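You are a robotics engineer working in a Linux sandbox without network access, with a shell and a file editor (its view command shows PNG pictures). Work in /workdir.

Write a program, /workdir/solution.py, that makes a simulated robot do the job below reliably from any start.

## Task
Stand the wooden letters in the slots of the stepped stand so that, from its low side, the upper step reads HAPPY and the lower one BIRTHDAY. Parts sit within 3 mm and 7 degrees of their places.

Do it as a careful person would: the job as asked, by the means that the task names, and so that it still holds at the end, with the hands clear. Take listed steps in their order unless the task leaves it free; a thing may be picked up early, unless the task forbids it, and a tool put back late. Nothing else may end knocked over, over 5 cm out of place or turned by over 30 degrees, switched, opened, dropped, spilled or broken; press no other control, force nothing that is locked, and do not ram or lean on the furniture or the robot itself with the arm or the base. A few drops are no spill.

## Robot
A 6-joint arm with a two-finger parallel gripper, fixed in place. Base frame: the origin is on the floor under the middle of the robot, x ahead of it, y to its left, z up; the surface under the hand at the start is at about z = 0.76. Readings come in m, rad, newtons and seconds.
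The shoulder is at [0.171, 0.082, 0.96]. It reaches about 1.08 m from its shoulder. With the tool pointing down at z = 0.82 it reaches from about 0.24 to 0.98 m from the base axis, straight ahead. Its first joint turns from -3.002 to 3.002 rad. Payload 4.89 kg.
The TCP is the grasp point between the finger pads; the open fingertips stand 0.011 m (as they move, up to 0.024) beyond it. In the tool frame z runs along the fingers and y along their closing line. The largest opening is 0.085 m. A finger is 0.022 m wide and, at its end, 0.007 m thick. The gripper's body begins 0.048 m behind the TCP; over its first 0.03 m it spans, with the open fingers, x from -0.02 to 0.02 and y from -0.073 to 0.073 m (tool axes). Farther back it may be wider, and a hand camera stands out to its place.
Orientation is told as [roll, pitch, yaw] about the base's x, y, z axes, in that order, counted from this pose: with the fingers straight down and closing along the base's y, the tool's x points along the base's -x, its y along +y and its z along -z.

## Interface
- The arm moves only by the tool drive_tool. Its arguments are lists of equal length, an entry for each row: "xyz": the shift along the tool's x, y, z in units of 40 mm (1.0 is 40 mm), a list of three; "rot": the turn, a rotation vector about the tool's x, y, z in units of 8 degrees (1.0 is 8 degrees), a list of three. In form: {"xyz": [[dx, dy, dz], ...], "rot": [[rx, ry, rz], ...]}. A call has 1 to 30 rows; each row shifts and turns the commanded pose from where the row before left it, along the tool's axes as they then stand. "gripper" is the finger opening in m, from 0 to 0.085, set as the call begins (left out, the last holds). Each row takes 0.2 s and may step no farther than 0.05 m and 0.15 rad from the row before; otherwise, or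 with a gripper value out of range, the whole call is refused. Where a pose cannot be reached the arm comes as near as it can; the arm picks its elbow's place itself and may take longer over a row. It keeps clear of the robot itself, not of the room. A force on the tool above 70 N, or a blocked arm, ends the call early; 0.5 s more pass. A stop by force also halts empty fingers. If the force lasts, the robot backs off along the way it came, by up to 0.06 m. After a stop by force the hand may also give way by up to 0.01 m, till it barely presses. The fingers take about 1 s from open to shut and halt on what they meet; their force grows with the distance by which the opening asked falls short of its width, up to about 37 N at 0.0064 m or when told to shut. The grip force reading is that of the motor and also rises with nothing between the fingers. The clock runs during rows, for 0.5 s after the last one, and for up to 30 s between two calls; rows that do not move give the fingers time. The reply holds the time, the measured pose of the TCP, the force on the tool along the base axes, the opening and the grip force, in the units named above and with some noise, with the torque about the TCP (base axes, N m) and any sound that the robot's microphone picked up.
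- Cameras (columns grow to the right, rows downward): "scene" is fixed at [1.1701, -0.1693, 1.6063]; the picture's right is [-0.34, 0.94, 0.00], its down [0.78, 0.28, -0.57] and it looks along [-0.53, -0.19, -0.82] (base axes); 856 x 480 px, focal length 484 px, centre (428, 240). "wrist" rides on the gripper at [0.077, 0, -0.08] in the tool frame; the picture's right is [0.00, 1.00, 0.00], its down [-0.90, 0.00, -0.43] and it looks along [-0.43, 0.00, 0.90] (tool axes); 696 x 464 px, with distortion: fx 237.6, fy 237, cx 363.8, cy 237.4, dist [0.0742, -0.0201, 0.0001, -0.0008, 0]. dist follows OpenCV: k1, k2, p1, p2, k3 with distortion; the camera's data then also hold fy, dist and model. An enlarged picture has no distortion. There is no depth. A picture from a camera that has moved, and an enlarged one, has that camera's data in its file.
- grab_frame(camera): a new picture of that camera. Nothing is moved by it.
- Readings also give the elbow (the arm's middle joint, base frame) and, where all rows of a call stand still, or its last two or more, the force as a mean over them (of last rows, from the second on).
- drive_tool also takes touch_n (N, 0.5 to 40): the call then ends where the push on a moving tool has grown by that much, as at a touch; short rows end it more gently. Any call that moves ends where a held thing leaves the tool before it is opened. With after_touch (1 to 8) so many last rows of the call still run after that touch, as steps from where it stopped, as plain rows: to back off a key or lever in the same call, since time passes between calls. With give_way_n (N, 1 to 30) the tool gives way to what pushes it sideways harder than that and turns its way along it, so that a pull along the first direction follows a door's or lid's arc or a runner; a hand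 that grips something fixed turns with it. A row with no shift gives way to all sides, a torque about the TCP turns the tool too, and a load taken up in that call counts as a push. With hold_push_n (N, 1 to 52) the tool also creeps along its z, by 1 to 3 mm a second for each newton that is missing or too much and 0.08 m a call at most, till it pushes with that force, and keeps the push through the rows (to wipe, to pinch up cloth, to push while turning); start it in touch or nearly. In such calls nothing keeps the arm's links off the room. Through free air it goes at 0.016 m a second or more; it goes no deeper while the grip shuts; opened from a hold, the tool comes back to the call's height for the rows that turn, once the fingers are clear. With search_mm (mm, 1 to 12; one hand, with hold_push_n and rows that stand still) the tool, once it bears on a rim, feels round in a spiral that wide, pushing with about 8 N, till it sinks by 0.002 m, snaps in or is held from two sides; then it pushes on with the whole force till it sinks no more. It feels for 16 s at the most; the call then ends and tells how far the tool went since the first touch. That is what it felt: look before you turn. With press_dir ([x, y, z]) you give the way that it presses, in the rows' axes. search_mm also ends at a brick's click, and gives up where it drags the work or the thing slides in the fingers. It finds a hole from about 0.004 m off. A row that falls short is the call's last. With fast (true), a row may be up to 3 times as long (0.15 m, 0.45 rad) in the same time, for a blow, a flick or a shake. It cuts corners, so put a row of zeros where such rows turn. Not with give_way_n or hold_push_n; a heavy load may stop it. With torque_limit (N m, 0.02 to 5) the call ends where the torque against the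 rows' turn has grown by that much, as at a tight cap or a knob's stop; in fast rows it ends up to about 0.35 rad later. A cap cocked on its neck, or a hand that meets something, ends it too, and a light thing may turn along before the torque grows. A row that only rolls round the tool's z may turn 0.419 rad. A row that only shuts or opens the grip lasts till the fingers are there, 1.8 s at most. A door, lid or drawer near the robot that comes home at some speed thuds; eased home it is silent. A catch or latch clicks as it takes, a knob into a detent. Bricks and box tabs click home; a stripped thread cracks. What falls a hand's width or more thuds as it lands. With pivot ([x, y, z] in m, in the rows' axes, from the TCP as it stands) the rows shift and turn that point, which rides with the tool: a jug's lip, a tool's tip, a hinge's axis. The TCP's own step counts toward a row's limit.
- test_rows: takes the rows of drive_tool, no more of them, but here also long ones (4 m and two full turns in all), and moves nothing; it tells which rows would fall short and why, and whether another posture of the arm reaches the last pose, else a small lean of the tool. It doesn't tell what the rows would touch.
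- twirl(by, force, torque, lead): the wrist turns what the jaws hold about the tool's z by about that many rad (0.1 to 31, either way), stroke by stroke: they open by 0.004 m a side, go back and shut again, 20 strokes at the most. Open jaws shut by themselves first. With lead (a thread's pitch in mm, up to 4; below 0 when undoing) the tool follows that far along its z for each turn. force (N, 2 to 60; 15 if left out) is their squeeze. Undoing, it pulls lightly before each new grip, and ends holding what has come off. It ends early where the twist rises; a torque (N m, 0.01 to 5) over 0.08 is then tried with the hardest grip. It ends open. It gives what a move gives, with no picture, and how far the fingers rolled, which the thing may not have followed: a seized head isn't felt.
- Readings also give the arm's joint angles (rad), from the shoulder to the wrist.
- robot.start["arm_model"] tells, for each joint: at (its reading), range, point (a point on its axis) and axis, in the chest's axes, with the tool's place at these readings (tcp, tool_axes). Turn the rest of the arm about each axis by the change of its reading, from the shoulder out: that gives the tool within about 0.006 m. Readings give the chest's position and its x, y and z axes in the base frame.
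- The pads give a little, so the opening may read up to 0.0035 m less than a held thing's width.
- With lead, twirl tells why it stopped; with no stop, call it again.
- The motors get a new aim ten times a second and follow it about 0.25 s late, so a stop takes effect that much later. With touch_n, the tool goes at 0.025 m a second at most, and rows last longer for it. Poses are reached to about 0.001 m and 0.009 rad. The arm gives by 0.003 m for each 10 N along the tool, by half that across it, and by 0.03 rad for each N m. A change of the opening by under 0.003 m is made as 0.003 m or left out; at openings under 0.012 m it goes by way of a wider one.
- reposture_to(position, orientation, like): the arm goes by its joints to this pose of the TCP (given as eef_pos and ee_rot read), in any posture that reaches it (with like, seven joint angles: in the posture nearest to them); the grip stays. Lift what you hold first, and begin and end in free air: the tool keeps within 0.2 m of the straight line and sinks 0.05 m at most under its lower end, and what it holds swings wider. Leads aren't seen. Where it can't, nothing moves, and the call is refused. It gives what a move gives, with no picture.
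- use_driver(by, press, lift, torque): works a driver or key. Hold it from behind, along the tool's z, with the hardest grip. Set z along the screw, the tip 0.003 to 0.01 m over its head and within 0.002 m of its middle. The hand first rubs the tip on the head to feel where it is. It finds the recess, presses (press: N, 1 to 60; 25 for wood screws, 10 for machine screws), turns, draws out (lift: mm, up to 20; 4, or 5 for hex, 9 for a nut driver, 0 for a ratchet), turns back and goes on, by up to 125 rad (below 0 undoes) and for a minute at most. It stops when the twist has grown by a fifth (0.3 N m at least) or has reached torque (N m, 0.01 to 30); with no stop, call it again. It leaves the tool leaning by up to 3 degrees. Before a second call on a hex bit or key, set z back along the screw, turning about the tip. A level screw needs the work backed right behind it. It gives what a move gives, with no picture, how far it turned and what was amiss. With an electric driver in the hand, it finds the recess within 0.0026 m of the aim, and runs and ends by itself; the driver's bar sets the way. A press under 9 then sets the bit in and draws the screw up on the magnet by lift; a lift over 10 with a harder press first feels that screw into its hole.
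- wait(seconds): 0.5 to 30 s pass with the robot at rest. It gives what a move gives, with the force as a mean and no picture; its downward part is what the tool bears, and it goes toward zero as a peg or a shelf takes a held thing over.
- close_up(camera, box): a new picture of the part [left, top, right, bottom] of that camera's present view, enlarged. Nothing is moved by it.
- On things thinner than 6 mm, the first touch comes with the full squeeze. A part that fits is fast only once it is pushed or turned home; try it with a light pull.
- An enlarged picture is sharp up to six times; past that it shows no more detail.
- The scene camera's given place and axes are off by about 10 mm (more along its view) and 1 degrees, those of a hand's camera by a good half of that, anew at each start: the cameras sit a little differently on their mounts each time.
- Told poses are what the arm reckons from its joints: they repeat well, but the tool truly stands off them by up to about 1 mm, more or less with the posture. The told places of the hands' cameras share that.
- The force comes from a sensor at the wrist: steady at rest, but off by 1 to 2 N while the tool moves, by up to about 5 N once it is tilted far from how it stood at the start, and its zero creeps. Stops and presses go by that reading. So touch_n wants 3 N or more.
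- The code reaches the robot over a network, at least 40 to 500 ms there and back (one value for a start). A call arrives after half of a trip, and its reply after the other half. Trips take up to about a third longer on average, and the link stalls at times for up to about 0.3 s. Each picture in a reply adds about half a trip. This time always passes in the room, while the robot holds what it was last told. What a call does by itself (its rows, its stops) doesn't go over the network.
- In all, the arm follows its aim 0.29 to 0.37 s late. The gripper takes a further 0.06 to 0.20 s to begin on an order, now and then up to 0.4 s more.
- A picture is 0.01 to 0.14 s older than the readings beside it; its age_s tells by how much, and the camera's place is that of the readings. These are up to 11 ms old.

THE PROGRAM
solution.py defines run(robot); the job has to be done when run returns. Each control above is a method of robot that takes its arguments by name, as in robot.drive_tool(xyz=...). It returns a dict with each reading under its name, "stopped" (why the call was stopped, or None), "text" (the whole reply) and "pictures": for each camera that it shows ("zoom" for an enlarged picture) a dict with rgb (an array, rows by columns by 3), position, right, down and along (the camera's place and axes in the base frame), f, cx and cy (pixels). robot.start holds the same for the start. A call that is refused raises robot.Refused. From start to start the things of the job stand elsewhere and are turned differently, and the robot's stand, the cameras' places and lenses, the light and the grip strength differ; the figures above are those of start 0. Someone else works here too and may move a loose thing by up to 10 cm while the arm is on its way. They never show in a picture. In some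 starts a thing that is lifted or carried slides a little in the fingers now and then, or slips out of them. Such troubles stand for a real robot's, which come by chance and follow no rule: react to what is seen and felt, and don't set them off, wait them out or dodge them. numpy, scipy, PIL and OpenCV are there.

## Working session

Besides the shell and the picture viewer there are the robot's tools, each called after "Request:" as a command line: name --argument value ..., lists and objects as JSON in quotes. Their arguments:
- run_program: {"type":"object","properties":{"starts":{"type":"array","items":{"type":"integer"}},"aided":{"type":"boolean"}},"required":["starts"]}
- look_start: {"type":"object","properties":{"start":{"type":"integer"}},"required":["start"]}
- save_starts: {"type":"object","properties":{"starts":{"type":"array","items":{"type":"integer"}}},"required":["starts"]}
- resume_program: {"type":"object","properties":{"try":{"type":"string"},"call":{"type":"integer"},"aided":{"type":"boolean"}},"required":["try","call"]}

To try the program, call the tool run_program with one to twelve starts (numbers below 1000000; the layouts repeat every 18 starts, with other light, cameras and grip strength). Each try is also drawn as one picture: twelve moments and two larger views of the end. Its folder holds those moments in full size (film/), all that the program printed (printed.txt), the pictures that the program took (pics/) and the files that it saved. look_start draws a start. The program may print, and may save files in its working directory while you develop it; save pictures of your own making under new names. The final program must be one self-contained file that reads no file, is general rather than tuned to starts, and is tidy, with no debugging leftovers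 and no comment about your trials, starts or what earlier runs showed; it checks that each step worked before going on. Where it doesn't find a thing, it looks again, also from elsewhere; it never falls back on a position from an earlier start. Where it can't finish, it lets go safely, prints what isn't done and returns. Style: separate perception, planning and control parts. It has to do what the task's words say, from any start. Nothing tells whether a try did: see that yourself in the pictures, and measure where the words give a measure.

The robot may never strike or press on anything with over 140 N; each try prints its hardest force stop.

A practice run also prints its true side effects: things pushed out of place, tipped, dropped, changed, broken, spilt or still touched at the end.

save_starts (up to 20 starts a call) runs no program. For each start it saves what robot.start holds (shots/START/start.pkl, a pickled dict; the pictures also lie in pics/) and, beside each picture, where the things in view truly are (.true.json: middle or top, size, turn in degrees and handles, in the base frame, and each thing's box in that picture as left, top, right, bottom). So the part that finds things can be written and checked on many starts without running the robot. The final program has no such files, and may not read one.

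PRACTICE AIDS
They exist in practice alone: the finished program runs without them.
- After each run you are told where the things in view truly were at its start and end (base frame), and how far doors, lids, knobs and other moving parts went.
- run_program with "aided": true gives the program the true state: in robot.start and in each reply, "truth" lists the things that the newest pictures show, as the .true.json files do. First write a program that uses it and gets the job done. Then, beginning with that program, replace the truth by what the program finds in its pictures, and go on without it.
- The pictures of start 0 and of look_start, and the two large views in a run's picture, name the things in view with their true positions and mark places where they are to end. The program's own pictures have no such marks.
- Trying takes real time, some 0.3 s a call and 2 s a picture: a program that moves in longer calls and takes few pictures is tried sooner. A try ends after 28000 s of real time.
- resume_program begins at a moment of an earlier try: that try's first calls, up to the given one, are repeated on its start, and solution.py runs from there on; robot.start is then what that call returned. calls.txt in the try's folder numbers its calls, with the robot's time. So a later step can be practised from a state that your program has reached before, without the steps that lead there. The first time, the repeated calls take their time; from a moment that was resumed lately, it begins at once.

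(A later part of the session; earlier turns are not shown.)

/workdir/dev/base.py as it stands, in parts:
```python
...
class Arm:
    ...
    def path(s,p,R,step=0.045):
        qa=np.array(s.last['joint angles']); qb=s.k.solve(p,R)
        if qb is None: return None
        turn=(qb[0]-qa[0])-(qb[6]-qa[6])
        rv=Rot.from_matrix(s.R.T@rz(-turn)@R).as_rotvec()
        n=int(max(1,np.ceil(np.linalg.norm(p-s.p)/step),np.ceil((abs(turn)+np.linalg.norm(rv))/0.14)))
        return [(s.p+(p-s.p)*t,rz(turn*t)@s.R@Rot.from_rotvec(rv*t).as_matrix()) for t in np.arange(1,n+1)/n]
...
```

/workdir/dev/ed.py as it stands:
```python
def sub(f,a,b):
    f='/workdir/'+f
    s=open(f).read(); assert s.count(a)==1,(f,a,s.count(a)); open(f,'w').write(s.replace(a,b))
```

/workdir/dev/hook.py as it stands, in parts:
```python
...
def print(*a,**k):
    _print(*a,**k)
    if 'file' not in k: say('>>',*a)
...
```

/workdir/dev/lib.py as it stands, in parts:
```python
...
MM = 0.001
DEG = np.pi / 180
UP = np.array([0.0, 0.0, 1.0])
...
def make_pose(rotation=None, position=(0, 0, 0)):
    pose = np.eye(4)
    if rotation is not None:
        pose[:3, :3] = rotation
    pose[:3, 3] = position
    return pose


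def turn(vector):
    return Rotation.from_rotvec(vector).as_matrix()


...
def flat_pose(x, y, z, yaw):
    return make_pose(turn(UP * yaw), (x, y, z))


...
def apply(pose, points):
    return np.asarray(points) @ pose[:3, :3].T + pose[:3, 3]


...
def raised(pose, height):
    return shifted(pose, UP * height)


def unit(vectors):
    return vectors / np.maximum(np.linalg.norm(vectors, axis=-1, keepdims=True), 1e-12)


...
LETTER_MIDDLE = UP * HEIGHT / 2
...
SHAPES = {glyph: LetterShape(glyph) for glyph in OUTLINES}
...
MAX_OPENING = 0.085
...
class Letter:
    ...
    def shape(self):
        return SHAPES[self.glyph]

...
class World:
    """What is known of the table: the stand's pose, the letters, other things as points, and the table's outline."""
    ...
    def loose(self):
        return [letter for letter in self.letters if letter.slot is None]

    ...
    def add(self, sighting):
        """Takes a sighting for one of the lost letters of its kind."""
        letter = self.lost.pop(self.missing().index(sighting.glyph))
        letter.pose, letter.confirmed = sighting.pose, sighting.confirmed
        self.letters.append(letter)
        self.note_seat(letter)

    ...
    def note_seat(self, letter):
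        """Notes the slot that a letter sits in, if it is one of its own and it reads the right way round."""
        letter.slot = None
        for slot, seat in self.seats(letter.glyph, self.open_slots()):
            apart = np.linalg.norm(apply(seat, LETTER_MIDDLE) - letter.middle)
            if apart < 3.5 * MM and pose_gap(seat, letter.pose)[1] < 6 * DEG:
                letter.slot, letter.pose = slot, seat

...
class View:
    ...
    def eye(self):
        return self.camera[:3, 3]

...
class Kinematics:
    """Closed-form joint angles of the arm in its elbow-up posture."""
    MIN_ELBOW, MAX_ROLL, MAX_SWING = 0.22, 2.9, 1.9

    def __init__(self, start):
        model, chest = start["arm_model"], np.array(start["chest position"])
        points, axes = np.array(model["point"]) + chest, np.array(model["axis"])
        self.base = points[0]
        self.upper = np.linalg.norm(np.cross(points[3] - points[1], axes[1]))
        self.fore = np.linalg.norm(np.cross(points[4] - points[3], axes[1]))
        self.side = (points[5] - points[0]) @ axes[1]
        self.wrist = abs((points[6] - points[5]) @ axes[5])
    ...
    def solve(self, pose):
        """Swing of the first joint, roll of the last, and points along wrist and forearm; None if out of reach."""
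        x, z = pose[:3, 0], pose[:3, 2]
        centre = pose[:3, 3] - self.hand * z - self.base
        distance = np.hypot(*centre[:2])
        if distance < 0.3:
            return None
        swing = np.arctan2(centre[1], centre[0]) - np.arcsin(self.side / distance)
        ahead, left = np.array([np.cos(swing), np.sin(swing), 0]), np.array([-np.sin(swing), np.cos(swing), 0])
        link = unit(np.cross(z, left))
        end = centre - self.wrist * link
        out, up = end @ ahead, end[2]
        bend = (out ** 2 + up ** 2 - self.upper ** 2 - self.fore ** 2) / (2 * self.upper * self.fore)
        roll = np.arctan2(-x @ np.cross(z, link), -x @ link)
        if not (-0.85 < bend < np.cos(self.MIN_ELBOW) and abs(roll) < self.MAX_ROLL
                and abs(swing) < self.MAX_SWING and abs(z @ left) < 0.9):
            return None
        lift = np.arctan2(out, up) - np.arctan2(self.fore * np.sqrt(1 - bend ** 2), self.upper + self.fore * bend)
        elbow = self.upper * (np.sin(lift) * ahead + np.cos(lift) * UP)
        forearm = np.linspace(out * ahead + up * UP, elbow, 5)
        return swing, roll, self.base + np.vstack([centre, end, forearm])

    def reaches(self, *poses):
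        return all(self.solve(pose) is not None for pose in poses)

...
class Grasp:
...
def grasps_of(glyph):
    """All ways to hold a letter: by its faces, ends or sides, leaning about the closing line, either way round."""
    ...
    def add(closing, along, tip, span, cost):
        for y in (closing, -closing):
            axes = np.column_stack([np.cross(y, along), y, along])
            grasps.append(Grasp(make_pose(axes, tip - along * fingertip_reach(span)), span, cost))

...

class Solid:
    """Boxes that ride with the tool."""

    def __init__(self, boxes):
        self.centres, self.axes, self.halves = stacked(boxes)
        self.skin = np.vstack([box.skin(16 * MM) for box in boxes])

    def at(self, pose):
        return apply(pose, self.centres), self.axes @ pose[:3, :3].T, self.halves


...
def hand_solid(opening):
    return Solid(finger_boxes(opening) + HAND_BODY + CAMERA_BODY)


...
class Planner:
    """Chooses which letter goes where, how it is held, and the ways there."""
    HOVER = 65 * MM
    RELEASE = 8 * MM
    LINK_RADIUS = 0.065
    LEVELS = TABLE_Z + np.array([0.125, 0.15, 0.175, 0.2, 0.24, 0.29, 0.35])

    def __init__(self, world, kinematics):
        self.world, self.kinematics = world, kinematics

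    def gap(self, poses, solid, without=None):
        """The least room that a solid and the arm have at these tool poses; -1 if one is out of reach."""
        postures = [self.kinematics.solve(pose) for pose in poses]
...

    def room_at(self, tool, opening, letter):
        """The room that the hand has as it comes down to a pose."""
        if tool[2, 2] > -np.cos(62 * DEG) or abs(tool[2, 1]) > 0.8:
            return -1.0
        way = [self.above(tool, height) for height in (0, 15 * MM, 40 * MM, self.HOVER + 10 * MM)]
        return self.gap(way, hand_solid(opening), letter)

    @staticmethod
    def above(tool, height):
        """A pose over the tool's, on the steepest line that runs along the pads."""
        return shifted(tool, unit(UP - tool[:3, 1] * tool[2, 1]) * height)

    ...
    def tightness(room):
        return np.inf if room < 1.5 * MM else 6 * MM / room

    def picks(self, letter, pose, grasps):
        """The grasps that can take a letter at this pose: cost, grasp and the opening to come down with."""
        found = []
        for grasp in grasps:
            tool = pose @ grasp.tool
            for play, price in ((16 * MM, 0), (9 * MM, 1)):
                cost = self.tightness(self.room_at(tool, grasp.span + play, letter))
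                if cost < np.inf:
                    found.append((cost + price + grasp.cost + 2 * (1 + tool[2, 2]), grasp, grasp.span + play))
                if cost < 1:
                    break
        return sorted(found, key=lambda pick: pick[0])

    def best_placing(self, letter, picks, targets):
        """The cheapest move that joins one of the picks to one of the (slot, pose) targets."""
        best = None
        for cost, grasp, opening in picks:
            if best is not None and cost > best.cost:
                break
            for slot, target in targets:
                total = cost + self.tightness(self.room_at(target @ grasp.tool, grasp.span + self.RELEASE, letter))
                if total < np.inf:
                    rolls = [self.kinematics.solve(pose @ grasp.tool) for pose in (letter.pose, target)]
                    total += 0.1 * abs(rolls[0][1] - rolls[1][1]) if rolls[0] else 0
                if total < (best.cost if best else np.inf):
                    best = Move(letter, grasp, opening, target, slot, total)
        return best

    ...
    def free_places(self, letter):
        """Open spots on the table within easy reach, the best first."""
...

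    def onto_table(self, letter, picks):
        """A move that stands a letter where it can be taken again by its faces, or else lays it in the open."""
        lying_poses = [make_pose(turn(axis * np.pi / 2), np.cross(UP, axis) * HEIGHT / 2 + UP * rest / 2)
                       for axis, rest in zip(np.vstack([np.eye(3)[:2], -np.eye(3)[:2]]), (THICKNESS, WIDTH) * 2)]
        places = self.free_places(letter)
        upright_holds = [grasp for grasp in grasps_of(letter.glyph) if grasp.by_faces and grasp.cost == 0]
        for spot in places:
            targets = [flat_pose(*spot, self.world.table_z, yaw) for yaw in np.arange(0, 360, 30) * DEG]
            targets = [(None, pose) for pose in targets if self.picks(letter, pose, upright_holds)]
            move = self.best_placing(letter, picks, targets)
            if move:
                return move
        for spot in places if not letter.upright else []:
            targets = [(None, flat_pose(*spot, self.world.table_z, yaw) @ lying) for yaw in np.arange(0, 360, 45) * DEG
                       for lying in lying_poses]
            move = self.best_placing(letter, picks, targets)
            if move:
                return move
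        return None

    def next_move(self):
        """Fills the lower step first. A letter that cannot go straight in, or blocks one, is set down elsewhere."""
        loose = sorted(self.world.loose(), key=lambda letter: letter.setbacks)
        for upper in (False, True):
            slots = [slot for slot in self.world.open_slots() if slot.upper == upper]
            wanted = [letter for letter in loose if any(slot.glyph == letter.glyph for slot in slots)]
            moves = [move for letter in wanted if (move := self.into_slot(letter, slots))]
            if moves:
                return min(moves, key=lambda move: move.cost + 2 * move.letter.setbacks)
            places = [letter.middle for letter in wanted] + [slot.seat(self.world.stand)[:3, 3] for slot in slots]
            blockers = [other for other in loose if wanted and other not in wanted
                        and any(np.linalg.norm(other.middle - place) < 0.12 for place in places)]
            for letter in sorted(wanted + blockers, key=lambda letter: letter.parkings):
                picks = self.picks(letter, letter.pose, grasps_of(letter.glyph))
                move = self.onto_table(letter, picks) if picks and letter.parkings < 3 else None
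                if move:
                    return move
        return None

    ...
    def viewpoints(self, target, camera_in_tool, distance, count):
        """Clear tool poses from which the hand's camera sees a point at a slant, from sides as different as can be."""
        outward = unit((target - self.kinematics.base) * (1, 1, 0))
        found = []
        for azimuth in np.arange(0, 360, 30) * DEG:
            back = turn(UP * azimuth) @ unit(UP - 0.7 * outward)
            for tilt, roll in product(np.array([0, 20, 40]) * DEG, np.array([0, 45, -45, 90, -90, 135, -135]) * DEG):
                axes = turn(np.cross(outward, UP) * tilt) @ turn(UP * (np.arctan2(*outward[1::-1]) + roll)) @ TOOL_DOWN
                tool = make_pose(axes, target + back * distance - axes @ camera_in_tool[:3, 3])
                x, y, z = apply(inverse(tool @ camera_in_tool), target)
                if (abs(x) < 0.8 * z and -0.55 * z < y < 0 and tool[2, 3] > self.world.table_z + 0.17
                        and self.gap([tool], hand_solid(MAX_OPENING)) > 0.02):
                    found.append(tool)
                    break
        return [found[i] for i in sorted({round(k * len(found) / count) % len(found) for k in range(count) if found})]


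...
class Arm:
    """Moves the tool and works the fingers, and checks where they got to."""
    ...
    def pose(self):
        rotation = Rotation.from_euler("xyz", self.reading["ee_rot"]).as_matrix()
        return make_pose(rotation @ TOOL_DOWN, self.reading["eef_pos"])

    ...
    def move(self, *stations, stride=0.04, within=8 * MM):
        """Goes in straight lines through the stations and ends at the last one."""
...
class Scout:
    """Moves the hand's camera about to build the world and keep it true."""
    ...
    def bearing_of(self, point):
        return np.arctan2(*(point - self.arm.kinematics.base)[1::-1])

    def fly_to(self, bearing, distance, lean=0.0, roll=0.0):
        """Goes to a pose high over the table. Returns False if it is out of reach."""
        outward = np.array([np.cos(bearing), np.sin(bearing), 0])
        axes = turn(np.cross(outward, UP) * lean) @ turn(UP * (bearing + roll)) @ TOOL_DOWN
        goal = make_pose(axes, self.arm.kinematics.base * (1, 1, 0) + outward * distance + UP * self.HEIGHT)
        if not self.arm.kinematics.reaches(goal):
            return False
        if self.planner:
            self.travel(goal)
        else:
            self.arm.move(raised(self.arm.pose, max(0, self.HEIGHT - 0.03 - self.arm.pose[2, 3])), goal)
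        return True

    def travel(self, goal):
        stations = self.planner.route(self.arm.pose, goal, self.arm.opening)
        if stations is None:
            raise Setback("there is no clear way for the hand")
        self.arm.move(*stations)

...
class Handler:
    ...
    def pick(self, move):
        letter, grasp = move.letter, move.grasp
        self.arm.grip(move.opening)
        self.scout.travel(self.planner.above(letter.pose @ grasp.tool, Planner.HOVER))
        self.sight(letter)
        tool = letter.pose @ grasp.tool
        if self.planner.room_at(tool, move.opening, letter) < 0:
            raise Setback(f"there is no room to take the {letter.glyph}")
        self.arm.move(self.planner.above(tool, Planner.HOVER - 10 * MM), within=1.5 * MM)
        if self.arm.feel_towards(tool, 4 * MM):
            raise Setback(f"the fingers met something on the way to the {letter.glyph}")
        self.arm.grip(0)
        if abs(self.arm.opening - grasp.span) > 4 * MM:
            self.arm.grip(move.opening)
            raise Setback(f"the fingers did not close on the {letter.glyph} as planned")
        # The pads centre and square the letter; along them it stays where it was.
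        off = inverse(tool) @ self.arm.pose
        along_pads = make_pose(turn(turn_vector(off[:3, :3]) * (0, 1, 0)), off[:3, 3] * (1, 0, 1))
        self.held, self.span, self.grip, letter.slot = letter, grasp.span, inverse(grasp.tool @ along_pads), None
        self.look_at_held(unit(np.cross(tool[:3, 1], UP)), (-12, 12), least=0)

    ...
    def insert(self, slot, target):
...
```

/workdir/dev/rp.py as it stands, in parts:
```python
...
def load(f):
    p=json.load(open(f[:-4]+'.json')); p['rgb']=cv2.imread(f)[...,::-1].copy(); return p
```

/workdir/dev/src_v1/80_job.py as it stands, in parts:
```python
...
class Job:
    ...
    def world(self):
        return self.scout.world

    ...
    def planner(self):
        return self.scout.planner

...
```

```bash
cd /workdir; for s in 38 46 51 47; do echo == $s; grep -B8 -A6 "sits too badly" runs/015_start$s/log.txt | cut -c1-200; done
```

```text
== 38
560   lower 0.1 -0.0 0.4 0.1 | 0.1 -0.1 -0.2
564   stand 0.77 -0.1 0.0 0.0 | 0.0 0.0 0.0
564   along 14 P 0.86 -0.1 0.3 0.3 | -0.0 -0.0 0.0
564 MOVE A slot 15 tilt 30 cost 2.6 [1.058 0.002 0.79 ] real 570
572   sight A 0.85 -0.4 0.5 -0.0 | -0.0 -0.0 0.9
580   along 12 A 0.61 0.2 0.2 0.0 | 0.0 -0.0 -0.0
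589   along 16 A 0.37 0.0 -0.3 0.0 | -0.0 -0.0 0.0
589   stand 0.76 0.4 0.2 -0.0 | 0.0 -0.0 0.1
589 >> Setback: the A sits too badly in the fingers.
595   along 16 A 0.45 0.0 -0.1 0.1 | -0.0 -0.0 0.0
602   lower 2.0 -0.0 -0.5 2.0 | -0.2 -0.1 0.0
606   sight A 0.88 -0.4 -0.5 0.0 | -0.0 0.0 -0.0
631   stand 0.69 -0.3 -0.1 -0.2 | 0.0 -0.0 0.0
631 LOOKED 8 A67 T68 H62 Y76 B64 P66 I66 P67 A81 R67 D62 H66 missing [] []
631 MOVE A slot 15 tilt 0 cost 1.9 [ 0.71  -0.225  0.79 ] real 625
== 46
584   lower 0.1 0.2 0.4 0.1 | -0.0 0.1 -0.2
589   stand 0.82 -0.1 -0.0 0.0 | 0.0 0.0 -0.0
589   along 14 H 0.79 -0.0 0.0 -0.6 | 0.0 -0.0 0.0
589 MOVE P slot 15 tilt 30 cost 3.2 [ 0.501 -0.569  0.791] real 592
597   sight P 0.93 -0.1 0.2 -0.0 | 0.0 -0.0 -0.3
605   along 12 P 0.78 0.2 0.1 -0.0 | -0.0 -0.0 -0.0
615   along 16 P 0.78 0.2 0.1 0.6 | -0.0 0.0 -0.0
615   stand 0.67 -0.3 0.6 0.0 | -0.0 0.0 0.0
615 >> Setback: the P sits too badly in the fingers.
622   along 16 P 0.81 0.2 0.2 -0.2 | -0.0 -0.0 -0.0
629   lower 2.5 0.5 -0.1 2.5 | -0.2 0.3 0.1
633   sight P 0.94 0.8 0.5 -0.0 | 0.0 -0.0 0.2
661   stand 0.7 1.2 -0.3 0.0 | -0.0 -0.0 0.0
661 LOOKED 8 B76 T70 Y74 R69 A77 P71 P72 A72 H62 D70 H65 Y71 I70 missing [] []
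661 MOVE P slot 15 tilt 0 cost 1.2 [ 0.559 -0.301  0.79 ] real 655
== 51
603   lower -0.1 -0.5 -0.1 -0.1 | -0.1 -0.1 -0.1
607   stand 0.76 0.0 -0.3 0.0 | 0.0 -0.0 -0.1
607   along 14 P 0.89 0.0 0.1 -0.6 | -0.0 -0.0 -0.0
607 MOVE A slot 15 tilt 40 cost 4.0 [ 1.108 -0.158  0.788] real 610
615   sight A 0.88 0.1 1.1 0.0 | 0.0 -0.0 0.3
623   along 12 A 0.8 -0.1 -0.5 0.0 | -0.0 0.0 -0.0
633   along 16 A 0.45 -0.0 0.1 0.4 | 0.0 0.0 0.0
633   stand 0.64 1.0 -0.2 0.0 | -0.0 -0.0 0.0
633 >> Setback: the A sits too badly in the fingers.
640   along 16 A 0.87 -0.0 -0.1 0.1 | 0.0 0.0 -0.0
652   lower 2.7 -0.7 -0.3 2.7 | -0.2 0.6 0.2
656   sight A 0.92 -1.7 -0.2 0.1 | 0.0 -0.0 0.1
682   stand 0.71 -0.6 -0.1 0.0 | -0.0 0.0 -0.0
682 LOOKED 8 A80 Y74 R74 H74 P76 I74 P76 H71 T79 D80 missing [] []
682 MOVE A slot 15 tilt 0 cost 1.1 [ 0.412 -0.575  0.788] real 673
== 47
323   lower 0.1 0.3 0.1 0.1 | 0.0 0.1 -0.2
326   stand 0.79 0.2 0.2 0.0 | -0.0 0.0 0.1
326   along 14 D 0.9 -0.0 0.3 -0.4 | -0.0 -0.0 -0.0
326 MOVE T slot 15 tilt 40 cost 5.2 [ 0.562 -0.401  0.789] real 376
333   sight T 0.94 0.6 0.2 -0.0 | 0.0 0.0 -0.3
340   along 12 T 0.74 -0.2 0.0 -0.0 | -0.0 0.0 -0.0
345   along 16 T 0.82 0.1 -0.1 -0.0 | 0.0 0.0 0.0
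345   stand 0.74 0.2 -0.3 -0.0 | 0.0 -0.0 0.0
345 >> Setback: the T sits too badly in the fingers.
350   along 16 T 0.8 0.2 -0.1 -0.4 | 0.0 0.0 0.0
356   lower 2.5 0.6 -0.4 2.5 | 0.1 0.0 0.0
360   sight T 0.94 1.0 -0.8 0.0 | 0.0 0.0 0.3
383   stand 0.6 -0.3 -0.1 -0.1 | -0.0 0.0 -0.0
383 LOOKED 8 I65 B63 H56 R63 H57 D59 missing [] []
383 MOVE T slot 15 tilt 0 cost 1.2 [ 0.561 -0.175  0.789] real 423
```

```bash
cd /workdir; cat > dev/t3.py <<'E'
import sys; sys.path.insert(0,'/workdir/dev')
from lib import *
import pickle,time
d=np.load(sys.argv[1],allow_pickle=True).item()
w=World(d['stand'],clutter=cKDTree(d['clutter']),outline=d['outline'])
for g,p in d['letters']: w.add(Letter(g,p))
import glob
st=pickle.load(open(glob.glob('/workdir/shots/*/start.pkl')[0],'rb'))
P=Planner(w,Kinematics(st))
l=w.loose()[0]; print(l.glyph,np.round(l.pose,3))
picks=P.picks(l,l.pose,grasps_of(l.glyph))
for c,g,o in picks: print(round(c,2),round(g.span*1000),round(o*1000),'along',np.round(g.tool[:3,2],2),'y',np.round(g.tool[:3,1],2),'tcp',np.round(g.tool[:3,3]*1000))
print('all side grasps')
for g in grasps_of(l.glyph):
    if g.span==0.035:
        t=l.pose@g.tool
        up=[P.room_at(flat_pose(0.55,-0.2,w.table_z,y)@g.tool,g.span+0.008,l) for y in np.arange(0,360,30)*DEG]
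        print(np.round(g.tool[:3,2],2),np.round(g.tool[:3,1]),round(P.room_at(t,g.span+0.016,l)*1000,1),'up',round(max(up)*1000,1),sum(u>0.0015 for u in up))
print(P.free_places(l))
E
OMP_NUM_THREADS=1 python3 dev/t3.py runs/015_start44/world855.npy
```

```text
H [[-0.708  0.     0.706  0.663]
 [-0.706  0.    -0.708 -0.153]
 [-0.    -1.    -0.     0.767]
 [ 0.     0.     0.     1.   ]]
2.86 35 51 along [ 0.    0.97 -0.26] y [-1. -0. -0.] tcp [  0. -20.  43.]
3.04 35 51 along [ 0.  1. -0.] y [1. 0. 0.] tcp [  0. -18.  48.]
3.04 35 51 along [ 0.  1. -0.] y [-1. -0. -0.] tcp [  0. -18.  48.]
3.38 35 51 along [0.   0.97 0.26] y [1. 0. 0.] tcp [  0. -20.  53.]
3.38 35 51 along [0.   0.97 0.26] y [-1. -0. -0.] tcp [  0. -20.  53.]
3.55 62 78 along [0. 1. 0.] y [0. 0. 1.] tcp [  0. -14.  31.]
3.55 62 78 along [0. 1. 0.] y [-0. -0. -1.] tcp [  0. -14.  31.]
3.68 62 78 along [0.34 0.94 0.  ] y [0. 0. 1.] tcp [ -6. -16.  31.]
3.68 62 78 along [0.34 0.94 0.  ] y [-0. -0. -1.] tcp [ -6. -16.  31.]
3.68 62 78 along [-0.34  0.94  0.  ] y [0. 0. 1.] tcp [  6. -16.  31.]
3.68 62 78 along [-0.34  0.94  0.  ] y [-0. -0. -1.] tcp [  6. -16.  31.]
3.87 35 51 along [0.   0.87 0.5 ] y [1. 0. 0.] tcp [  0. -21.  46.]
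3.87 35 51 along [0.   0.87 0.5 ] y [-1. -0. -0.] tcp [  0. -21.  46.]
all side grasps
[ 0.   -0.71  0.71] [1. 0. 0.] -1000.0 up -1000.0 0
[ 0.   -0.71  0.71] [-1. -0. -0.] -1000.0 up -1000.0 0
[ 0.   -0.87  0.5 ] [1. 0. 0.] -1000.0 up -1000.0 0
[ 0.   -0.87  0.5 ] [-1. -0. -0.] -1000.0 up -1000.0 0
[ 0.   -0.97  0.26] [1. 0. 0.] -1000.0 up -1000.0 0
[ 0.   -0.97  0.26] [-1. -0. -0.] -1000.0 up -1000.0 0
[-0. -1. -0.] [1. 0. 0.] -1000.0 up -1000.0 0
[-0. -1. -0.] [-1. -0. -0.] -1000.0 up -1000.0 0
[-0.   -0.97 -0.26] [1. 0. 0.] -1000.0 up -1000.0 0
[-0.   -0.97 -0.26] [-1. -0. -0.] -1000.0 up -1000.0 0
[-0.   -0.87 -0.5 ] [1. 0. 0.] -1000.0 up 2.1 6
[-0.   -0.87 -0.5 ] [-1. -0. -0.] -1000.0 up 30.0 7
[-0.   -0.71 -0.71] [1. 0. 0.] -1000.0 up 30.0 10
[-0.   -0.71 -0.71] [-1. -0. -0.] -1000.0 up 30.0 11
[-0.   -0.71 -0.71] [1. 0. 0.] -1000.0 up 30.0 10
[-0.   -0.71 -0.71] [-1. -0. -0.] -1000.0 up 30.0 11
[-0.   -0.5  -0.87] [1. 0. 0.] -1000.0 up 30.0 11
[-0.   -0.5  -0.87] [-1. -0. -0.] -1000.0 up 30.0 11
[-0.   -0.5  -0.87] [1. 0. 0.] -1000.0 up 30.0 11
[-0.   -0.5  -0.87] [-1. -0. -0.] -1000.0 up 30.0 11
[-0.   -0.26 -0.97] [1. 0. 0.] -1000.0 up 30.0 11
[-0.   -0.26 -0.97] [-1. -0. -0.] -1000.0 up 30.0 11
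[ 0.  0. -1.] [1. 0. 0.] -1000.0 up 30.0 11
[ 0.  0. -1.] [-1. -0. -0.] -1000.0 up 30.0 11
[ 0.    0.26 -0.97] [1. 0. 0.] -1000.0 up 30.0 11
[ 0.    0.26 -0.97] [-1. -0. -0.] -1000.0 up 30.0 11
[ 0.    0.5  -0.87] [1. 0. 0.] -1000.0 up 30.0 11
[ 0.    0.5  -0.87] [-1. -0. -0.] -45.7 up 30.0 11
[ 0.    0.5  -0.87] [1. 0. 0.] -1000.0 up 30.0 11
[ 0.    0.5  -0.87] [-1. -0. -0.] -1000.0 up 30.0 11
[ 0.    0.71 -0.71] [1. 0. 0.] -1000.0 up 30.0 11
[ 0.    0.71 -0.71] [-1. -0. -0.] -26.2 up 30.0 10
[ 0.    0.71 -0.71] [1. 0. 0.] -1000.0 up 30.0 11
[ 0.    0.71 -0.71] [-1. -0. -0.] -19.2 up 30.0 10
[ 0.    0.87 -0.5 ] [1. 0. 0.] -1000.0 up 30.0 7
[ 0.    0.87 -0.5 ] [-1. -0. -0.] -9.9 up 2.1 6
[ 0.    0.97 -0.26] [1. 0. 0.] -4.8 up -1000.0 0
[ 0.    0.97 -0.26] [-1. -0. -0.] 7.8 up -1000.0 0
[ 0.  1. -0.] [1. 0. 0.] 7.9 up -1000.0 0
[ 0.  1. -0.] [-1. -0. -0.] 7.9 up -1000.0 0
[0.   0.97 0.26] [1. 0. 0.] 7.8 up -1000.0 0
[0.   0.97 0.26] [-1. -0. -0.] 7.8 up -1000.0 0
[0.   0.87 0.5 ] [1. 0. 0.] 7.6 up -1000.0 0
[0.   0.87 0.5 ] [-1. -0. -0.] 7.6 up -1000.0 0
[0.   0.71 0.71] [1. 0. 0.] -2.3 up -1000.0 0
[0.   0.71 0.71] [-1. -0. -0.] -2.3 up -1000.0 0
[array([ 0.685 , -0.1751]), array([ 0.635 , -0.2251]), array([ 0.735 , -0.1251]), array([ 0.785 , -0.1001]), array([ 0.585 , -0.2501]), array([ 0.835 , -0.1001]), array([ 0.635 , -0.1751]), array([ 0.56  , -0.3001]), array([ 0.885 , -0.1251]), array([ 0.685 , -0.1251]), array([ 0.835 , -0.0501]), array([ 0.885 , -0.0751])]
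```

View /workdir/runs/015_start52/film.png

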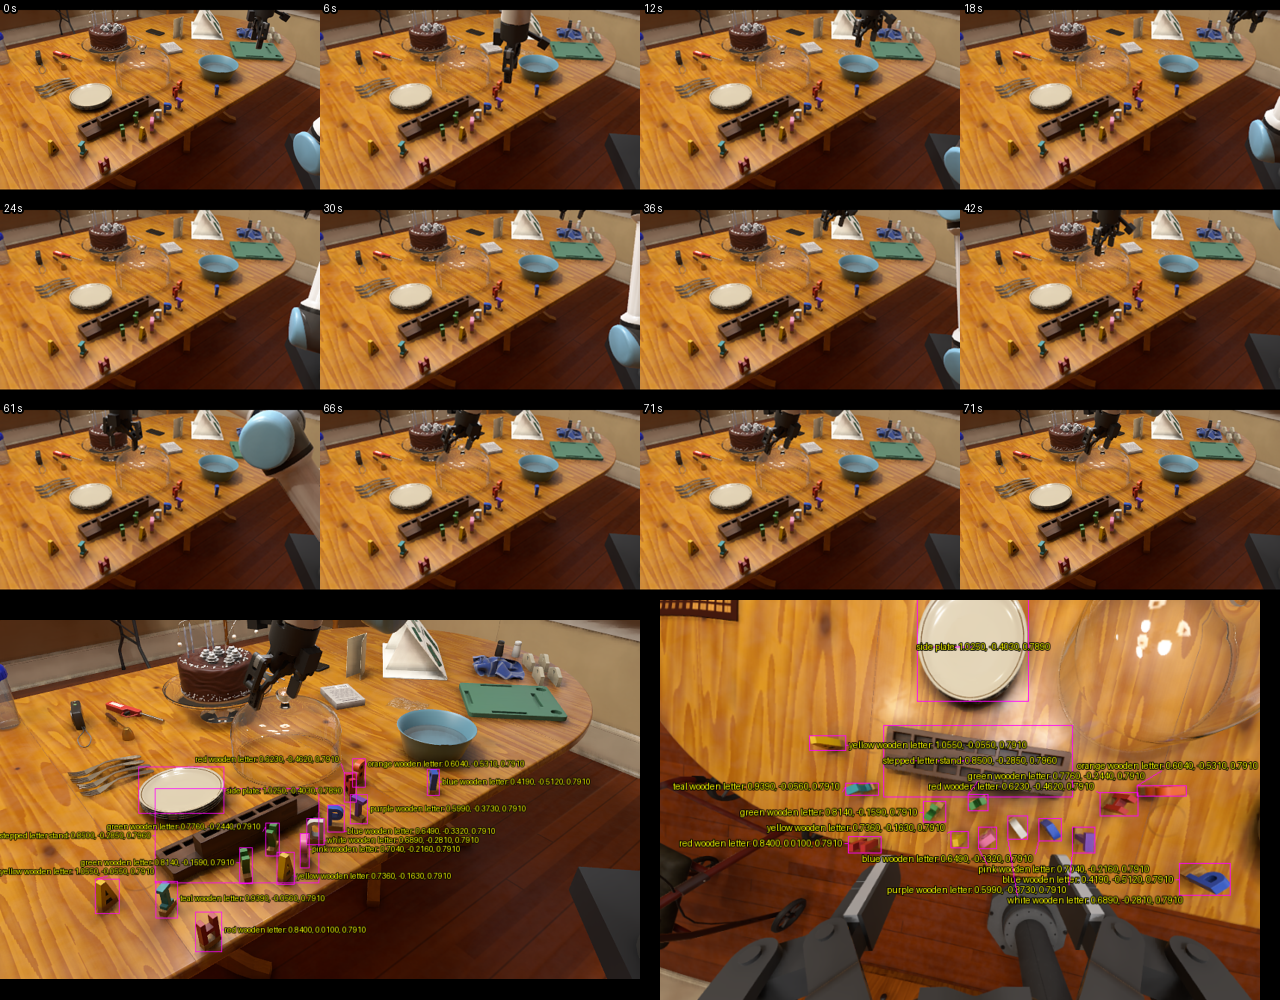

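```bash
cd /workdir; cat > dev/probe.py <<'E'


def run(robot):
    arm=Arm(robot); cam=None
    print(robot.start['text'][:900])
    sc=Scout(arm,cam)
    k=arm.kinematics
    print('solve',k.solve(arm.pose)[:2])
    f=robot.drive_tool
    def g(**kw):
        r=f(**kw); print(len(kw['xyz']),r['text'][:700]); return r
    robot.drive_tool=g
    guess=np.array([0.85,-0.285,0.76]); d=np.linalg.norm((guess-k.base)[:2])
    try: print(sc.fly_to(sc.bearing_of(guess),d-0.06,20*DEG,-90*DEG))
    except Setback as e: print(e)
E
cat dev/lib.py dev/probe.py > solution.py
```

```text
(no output)
```

Request:
resume_program --try "015_start52" --call 31

```text
start 52: the program crashed; ended at 66 s after 0 calls; force stops 0; side effects: none; picture: runs/016_start52/film.png
truly, at the start (base frame, m): stepped letter stand middle [0.85, -0.285, 0.796], turned 46.0 degrees; red wooden letter middle [0.623, -0.462, 0.791], turned -66.0 degrees; yellow wooden letter middle [0.736, -0.163, 0.791], turned 62.0 degrees; blue wooden letter middle [0.419, -0.512, 0.791], turned -85.0 degrees; blue wooden letter middle [0.649, -0.332, 0.791], turned 179.0 degrees; green wooden letter middle [0.776, -0.244, 0.791], turned 81.0 degrees; orange wooden letter middle [0.604, -0.531, 0.791], turned 62.0 degrees; teal wooden letter middle [0.939, -0.056, 0.791], turned -103.0 degrees; pink wooden letter middle [0.704, -0.216, 0.791], turned 93.0 degrees; purple wooden letter middle [0.599, -0.373, 0.791], turned 145.0 degrees; red wooden letter middle [0.84, 0.01, 0.791], turned 53.0 degrees; white wooden letter middle [0.689, -0.281, 0.791], turned 2.0 degrees; yellow wooden letter middle [1.055, -0.055, 0.791], turned 65.0 degrees; green wooden letter middle [0.814, -0.159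, 0.791], turned 114.0 degrees; blue washing bowl middle [0.396, -0.721, 0.801], turned -45.0 degrees
truly, at the end (base frame, m): stepped letter stand middle [0.85, -0.285, 0.796], turned 46.0 degrees; red wooden letter middle [0.623, -0.462, 0.791], turned -66.0 degrees; yellow wooden letter middle [0.736, -0.163, 0.791], turned 62.0 degrees; blue wooden letter middle [0.419, -0.512, 0.791], turned -85.0 degrees; blue wooden letter middle [0.649, -0.332, 0.791], turned 179.0 degrees; green wooden letter middle [0.776, -0.244, 0.791], turned 81.0 degrees; orange wooden letter middle [0.604, -0.531, 0.791], turned 62.0 degrees; teal wooden letter middle [0.939, -0.056, 0.791], turned -103.0 degrees; pink wooden letter middle [0.704, -0.216, 0.791], turned 93.0 degrees; purple wooden letter middle [0.599, -0.373, 0.791], turned 145.0 degrees; red wooden letter middle [0.84, 0.01, 0.791], turned 53.0 degrees; white wooden letter middle [0.689, -0.281, 0.791], turned 2.0 degrees; yellow wooden letter middle [1.055, -0.055, 0.791], turned 65.0 degrees; green wooden letter middle [0.814, -0.159, 0.791], turned 114.0 degrees; side plate middle [1.025, -0.403, 0.789], turned -70.0 degrees
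clock: 65.5
eef_pos: [0.7553, -0.2536, 1.1106]
ee_rot: [-0.146, 0.309, 2.335]
force: [0.1, 1.7, 0.0]
mean force: [0.22, 1.72, 0.05]
ft_torque: [-0.23, 0.0, -0.06]
grip_width: 0.0853
finger_force: 0.0
joint angles: [-0.555, 0.391, 0.0, 1.302, 2.026, 1.504, -2.901]
elbow: [0.2008, -0.079, 1.3529]
joints allow a turn about the tool's z of: [5.934, 0.0]
chest position: [0.0001, -0.0001, 0.9598]
chest axes: [[1.0, 0.0, 0.0], [0.0, 1.0, 0.0], [0.0, 0.0, 1.0]]
Traceback (most recent call last):
  File "solution.py", line 1882, in run
    print('solve',k.solve(arm.pose)[:2])
                  ~~~~~~~~~~~~~~~~~^^^^
TypeError: 'NoneType' object is not subscriptable
```

```bash
cd /workdir; python3 - <<'E'
import pickle,glob
st=pickle.load(open(glob.glob('/workdir/shots/*/start.pkl')[0],'rb'))
print(st['arm_model']['range'])
E
grep -n "solve\|reaches" src/*.py
```

```text
[[-2.96706, 2.96706], [-1.65806, 1.95477], [0.0, 0.0], [0.03491, 2.86234], [-1.15192, 4.76475], [-2.96706, 2.96706], [-3.05433, 3.05433]]
src/20_view.py:188:def align(shape, pose, views, spread, reaches_mm, others=(), axes=np.eye(3), mount_spread=None):
src/20_view.py:204:    for reach_mm in reaches_mm:
src/20_view.py:222:            change = np.linalg.solve(slopes.T @ (slopes * weights[:, None]) + np.diag(spread ** -2),
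src/50_kin.py:21:    def solve(self, pose):
src/50_kin.py:43:    def reaches(self, *poses):
src/50_kin.py:44:        return all(self.solve(pose) is not None for pose in poses)
src/50_kin.py:51:        a, b = self.solve(start), self.solve(goal)
src/55_plan.py:94:        postures = [self.kinematics.solve(pose) for pose in poses]
src/55_plan.py:146:                    rolls = [self.kinematics.solve(pose @ grasp.tool) for pose in (letter.pose, target)]
src/55_plan.py:219:        reached = [station for station in climb if self.kinematics.reaches(station)] or [pose]
src/80_job.py:26:        if not self.arm.kinematics.reaches(goal):
```

```bash
cd /workdir; python3 - <<'E'
import sys; sys.path.insert(0,'dev')
from ed import sub
sub('src/50_kin.py','''    MIN_ELBOW, MAX_ROLL, MAX_SWING = 0.22, 2.9, 1.9
''','''    MIN_ELBOW, MAX_ROLL, MAX_SWING = 0.1, 3.0, 2.0
    SPARE = 0.12
''')
sub('src/50_kin.py','''    def solve(self, pose):
        """Swing of the first joint, roll of the last, and points along wrist and forearm; None if out of reach."""
''','''    def solve(self, pose, spare=0.0):
        """Swing of the first joint, roll of the last, and points along wrist and forearm. None if the pose is out
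        of reach, or leaves a joint less travel than is to be kept spare."""
''')
sub('src/50_kin.py','''        if distance < 0.3:
''','''        if distance < 0.28 + spare / 6:
''')
sub('src/50_kin.py','''        if not (-0.85 < bend < np.cos(self.MIN_ELBOW) and abs(roll) < self.MAX_ROLL
                and abs(swing) < self.MAX_SWING and abs(z @ left) < 0.9):
''','''        if not (-0.9 + spare / 2 < bend < np.cos(self.MIN_ELBOW + spare) and abs(roll) < self.MAX_ROLL - spare
                and abs(swing) < self.MAX_SWING - spare and abs(z @ left) < 0.94 - spare / 3):
''')
sub('src/50_kin.py','''        return all(self.solve(pose) is not None for pose in poses)
''','''        return all(self.solve(pose, self.SPARE) is not None for pose in poses)
''')
sub('src/55_plan.py','''    def room_at(self, tool, opening, letter):
        """The room that the hand has as it comes down to a pose."""
        if tool[2, 2] > -np.cos(62 * DEG) or abs(tool[2, 1]) > 0.8:
            return -1.0
        way = [self.above(tool, height) for height in (0, 15 * MM, 40 * MM, self.HOVER + 10 * MM)]
        return self.gap(way, hand_solid(opening), letter)
''','''    def room_at(self, tool, span, opening, letter):
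        """The room that the hand has on its way to and from a pose, both open and closed on the letter."""
        if tool[2, 2] > -np.cos(62 * DEG) or abs(tool[2, 1]) > 0.8:
            return -1.0
        way = [self.above(tool, height) for height in (0, 15 * MM, 40 * MM, self.HOVER + 10 * MM)]
        room = self.gap(way, hand_solid(opening), letter) if self.kinematics.reaches(way[0], way[-1]) else -1.0
        return room if room < 0 else min(room, self.gap(way[:2], hand_solid(span), letter))
''')
sub('src/55_plan.py','self.room_at(tool, grasp.span + play, letter)','self.room_at(tool, grasp.span, grasp.span + play, letter)')
sub('src/55_plan.py','''                total = cost + self.tightness(self.room_at(target @ grasp.tool, grasp.span + self.RELEASE, letter))
''','''                room = self.room_at(target @ grasp.tool, grasp.span, grasp.span + self.RELEASE, letter)
                total = cost + self.tightness(room)
''')
sub('src/80_job.py','self.planner.room_at(tool, move.opening, letter)','self.planner.room_at(tool, grasp.span, move.opening, letter)')
s=open('src/55_plan.py').read()
a=s.index('    def onto_table'); b=s.index('    def next_move')
s=s[:a]+'''    def onto_table(self, letter, picks):
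        """A move that stands a letter where it can be taken by its faces, or else lays it so that it can be stood up."""
        grasps, places = grasps_of(letter.glyph), self.free_places(letter)
        ways = [([np.eye(4)], [grasp for grasp in grasps if grasp.by_faces and grasp.cost == 0])]
        if not letter.upright:
            ways.append((lying_poses(letter.shape), [grasp for grasp in grasps if grasp.tool[2, 2] < -0.7]))
        for (rests, next_grasps), spot in product(ways, places):
            poses = [flat_pose(*spot, self.world.table_z, yaw * DEG) @ rest for yaw in range(0, 360, 30) for rest in rests]
            targets = [(None, pose) for pose in poses if self.is_handy(letter, pose, next_grasps)]
            if move := self.best_placing(letter, picks, targets):
                return move
        return None

    def is_handy(self, letter, pose, grasps):
        """Whether one of the grasps could take the letter at this pose with ease."""
        return any(self.room_at(pose @ grasp.tool, grasp.span, grasp.span + self.PLAY, letter) > 4 * MM
                   for grasp in grasps)

'''+s[b:]
s=s.replace('''    RELEASE = 8 * MM
''','''    PLAY, RELEASE = 16 * MM, 8 * MM
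''').replace("((16 * MM, 0), (9 * MM, 1))","((self.PLAY, 0), (self.RELEASE, 1))")
s=s.replace('''class Solid:''','''def lying_poses(shape):
    """The poses in which a letter lies on a face or a side, with its middle over the origin."""
    poses = []
    for normal, depth in shape.rests:
        if abs(normal[2]) < 0.5:
            rotation = turn(unit(np.cross(normal, -UP)) * np.arccos(-normal[2]))
            poses.append(make_pose(rotation, rotation @ LETTER_MIDDLE * (-1, -1, 0) + UP * depth))
    return poses


class Solid:''')
s=s.replace("if picks and letter.parkings < 3 else None","if picks and letter.parkings < 5 else None")
s=s.replace("and self.gap([tool], hand_solid(MAX_OPENING)) > 0.02):","and self.kinematics.reaches(tool) and self.gap([tool], hand_solid(MAX_OPENING)) > 0.02):")
open('src/55_plan.py','w').write(s)
sub('src/80_job.py','''        """Goes to a pose high over the table. Returns False if it is out of reach."""''','''        """Goes to a pose high over the table. Returns False if it cannot be reached."""''')
sub('src/80_job.py','''        if self.planner:
            self.travel(goal)
        else:
            self.arm.move(raised(self.arm.pose, max(0, self.HEIGHT - 0.03 - self.arm.pose[2, 3])), goal)
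        return True
''','''        try:
            if self.planner:
                self.travel(goal)
            else:
                self.arm.move(raised(self.arm.pose, max(0, self.HEIGHT - 0.03 - self.arm.pose[2, 3])), goal)
        except Setback as setback:
            print(f"A viewpoint is left out: {setback}.")
            return False
        return True
''')
E
dev/build.sh; cat > dev/t3.py <<'E'
import sys; sys.path.insert(0,'/workdir/dev')
from lib import *
import pickle,time
d=np.load(sys.argv[1],allow_pickle=True).item()
w=World(d['stand'],clutter=cKDTree(d['clutter']),outline=d['outline'])
for g,p in d['letters']: w.add(Letter(g,p))
import glob
st=pickle.load(open(glob.glob('/workdir/shots/*/start.pkl')[0],'rb'))
P=Planner(w,Kinematics(st))
for _ in range(8):
    t=time.time(); m=P.next_move()
    if not m: break
    print(round(time.time()-t,1),m.letter.glyph,m.slot and 'slot',round(m.cost,1),m.grasp.span,np.round(m.grasp.tool[:3,2],2),np.round(m.target[:3,2:].T,2).tolist())
    m.letter.pose=m.target; m.letter.parkings+=1; w.note_seat(m.letter)
print([l.glyph for l in w.loose()])
for g in SHAPES: print(g,[ (np.round(p[2,:3],2).tolist(),round(apply(p,SHAPES[g].points)[:,2].min()*1000,1)) for p in lying_poses(SHAPES[g])])
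E
OMP_NUM_THREADS=1 python3 dev/t3.py runs/015_start44/world855.npy; cat dev/t_plan.py
```

```text
4.5 H None 4.4 0.035 [ 0.    0.97 -0.26] [[0.87, 0.5, 0.0], [0.66, -0.19, 0.77]]
1.2 H None 3.4 0.035 [ 0.    0.71 -0.71] [[0.0, 0.0, 1.0], [0.69, -0.18, 0.76]]
0.8 H slot 1.0 0.015 [ 0.17  0.   -0.98] [[0.0, 0.0, 1.0], [0.78, -0.31, 0.82]]
[]
H [([1.0, 0.0, 0.0], np.float64(0.0)), ([-1.0, 0.0, 0.0], np.float64(0.0)), ([-0.0, 1.0, 0.0], np.float64(0.0)), ([-0.0, -1.0, 0.0], np.float64(0.0))]
A [([-0.97, 0.0, -0.24], np.float64(-0.0)), ([0.97, 0.0, -0.24], np.float64(-0.0)), ([-0.0, 1.0, 0.0], np.float64(0.0)), ([-0.0, -1.0, 0.0], np.float64(0.0))]
P [([-1.0, 0.0, 0.0], np.float64(0.0)), ([1.0, 0.0, 0.0], np.float64(0.0)), ([-0.0, 1.0, 0.0], np.float64(0.0)), ([-0.0, -1.0, 0.0], np.float64(0.0))]
Y [([-1.0, 0.0, -0.0], np.float64(0.0)), ([1.0, 0.0, -0.0], np.float64(0.0)), ([-0.0, 1.0, 0.0], np.float64(0.0)), ([-0.0, -1.0, 0.0], np.float64(0.0))]
B [([-1.0, 0.0, 0.0], np.float64(0.0)), ([-1.0, 0.0, -0.1], np.float64(0.0)), ([1.0, 0.0, 0.0], np.float64(0.0)), ([-0.0, 1.0, 0.0], np.float64(0.0)), ([-0.0, -1.0, 0.0], np.float64(0.0))]
I [([-0.99, 0.0, -0.11], np.float64(0.0)), ([0.99, 0.0, -0.11], np.float64(0.0)), ([-0.0, 1.0, 0.0], np.float64(0.0)), ([-0.0, -1.0, 0.0], np.float64(0.0))]
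R [([1.0, 0.0, 0.0], np.float64(0.0)), ([-1.0, 0.0, 0.0], np.float64(0.0)), ([-0.0, 1.0, 0.0], np.float64(0.0)), ([-0.0, -1.0, 0.0], np.float64(0.0))]
T [([1.0, 0.0, 0.0], np.float64(0.0)), ([-1.0, 0.0, 0.0], np.float64(0.0)), ([-0.0, 1.0, 0.0], np.float64(0.0)), ([-0.0, -1.0, 0.0], np.float64(0.0))]
D [([1.0, 0.0, 0.0], np.float64(0.0)), ([-1.0, 0.0, 0.0], np.float64(0.0)), ([-0.0, 1.0, 0.0], np.float64(0.0)), ([-0.0, -1.0, 0.0], np.float64(0.0))]
from ds import *
exec(open('/workdir/dev/stub.py').read())
for i in map(int,sys.argv[1:]) if sys.argv[1:] else range(18):
    D=load(i); w=pickle.load(open(f'/tmp/world{i}.pkl','rb')); K=Kinematics(D['start']); P=Planner(w,K); t=time.time(); log=[]; cur=make_pose(TOOL_DOWN,D['start']['eef_pos'])
    for n in range(20):
        m=P.next_move()
        if m is None: break
        a,b=m.letter.pose@m.grasp.tool,m.target@m.grasp.tool
        r0=P.route(cur,raised(a,P.HOVER),m.opening); r1=P.route(a,raised(b,P.HOVER),m.grasp.span,m.letter,inverse(m.grasp.tool))
        log.append(f"{m.letter.glyph}{'' if m.slot else '*'}{'' if m.grasp.by_faces else 'w'}{np.degrees(np.arccos(min(1,-a[2,2]))):.0f}/{m.cost:.1f}"+('' if r0 else '!r0')+(f"@{max(s[2,3] for s in r1)-.76:.2f}"[:1]+f"{(max(s[2,3] for s in r1)-.76)*100:.0f}" if r1 else '!r1'))
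        m.letter.pose=m.target; m.letter.slot=m.slot; cur=raised(b,P.HOVER)
    print(i,len(w.letters),'left',len(w.open_slots()),round(time.time()-t),' '.join(log))
```

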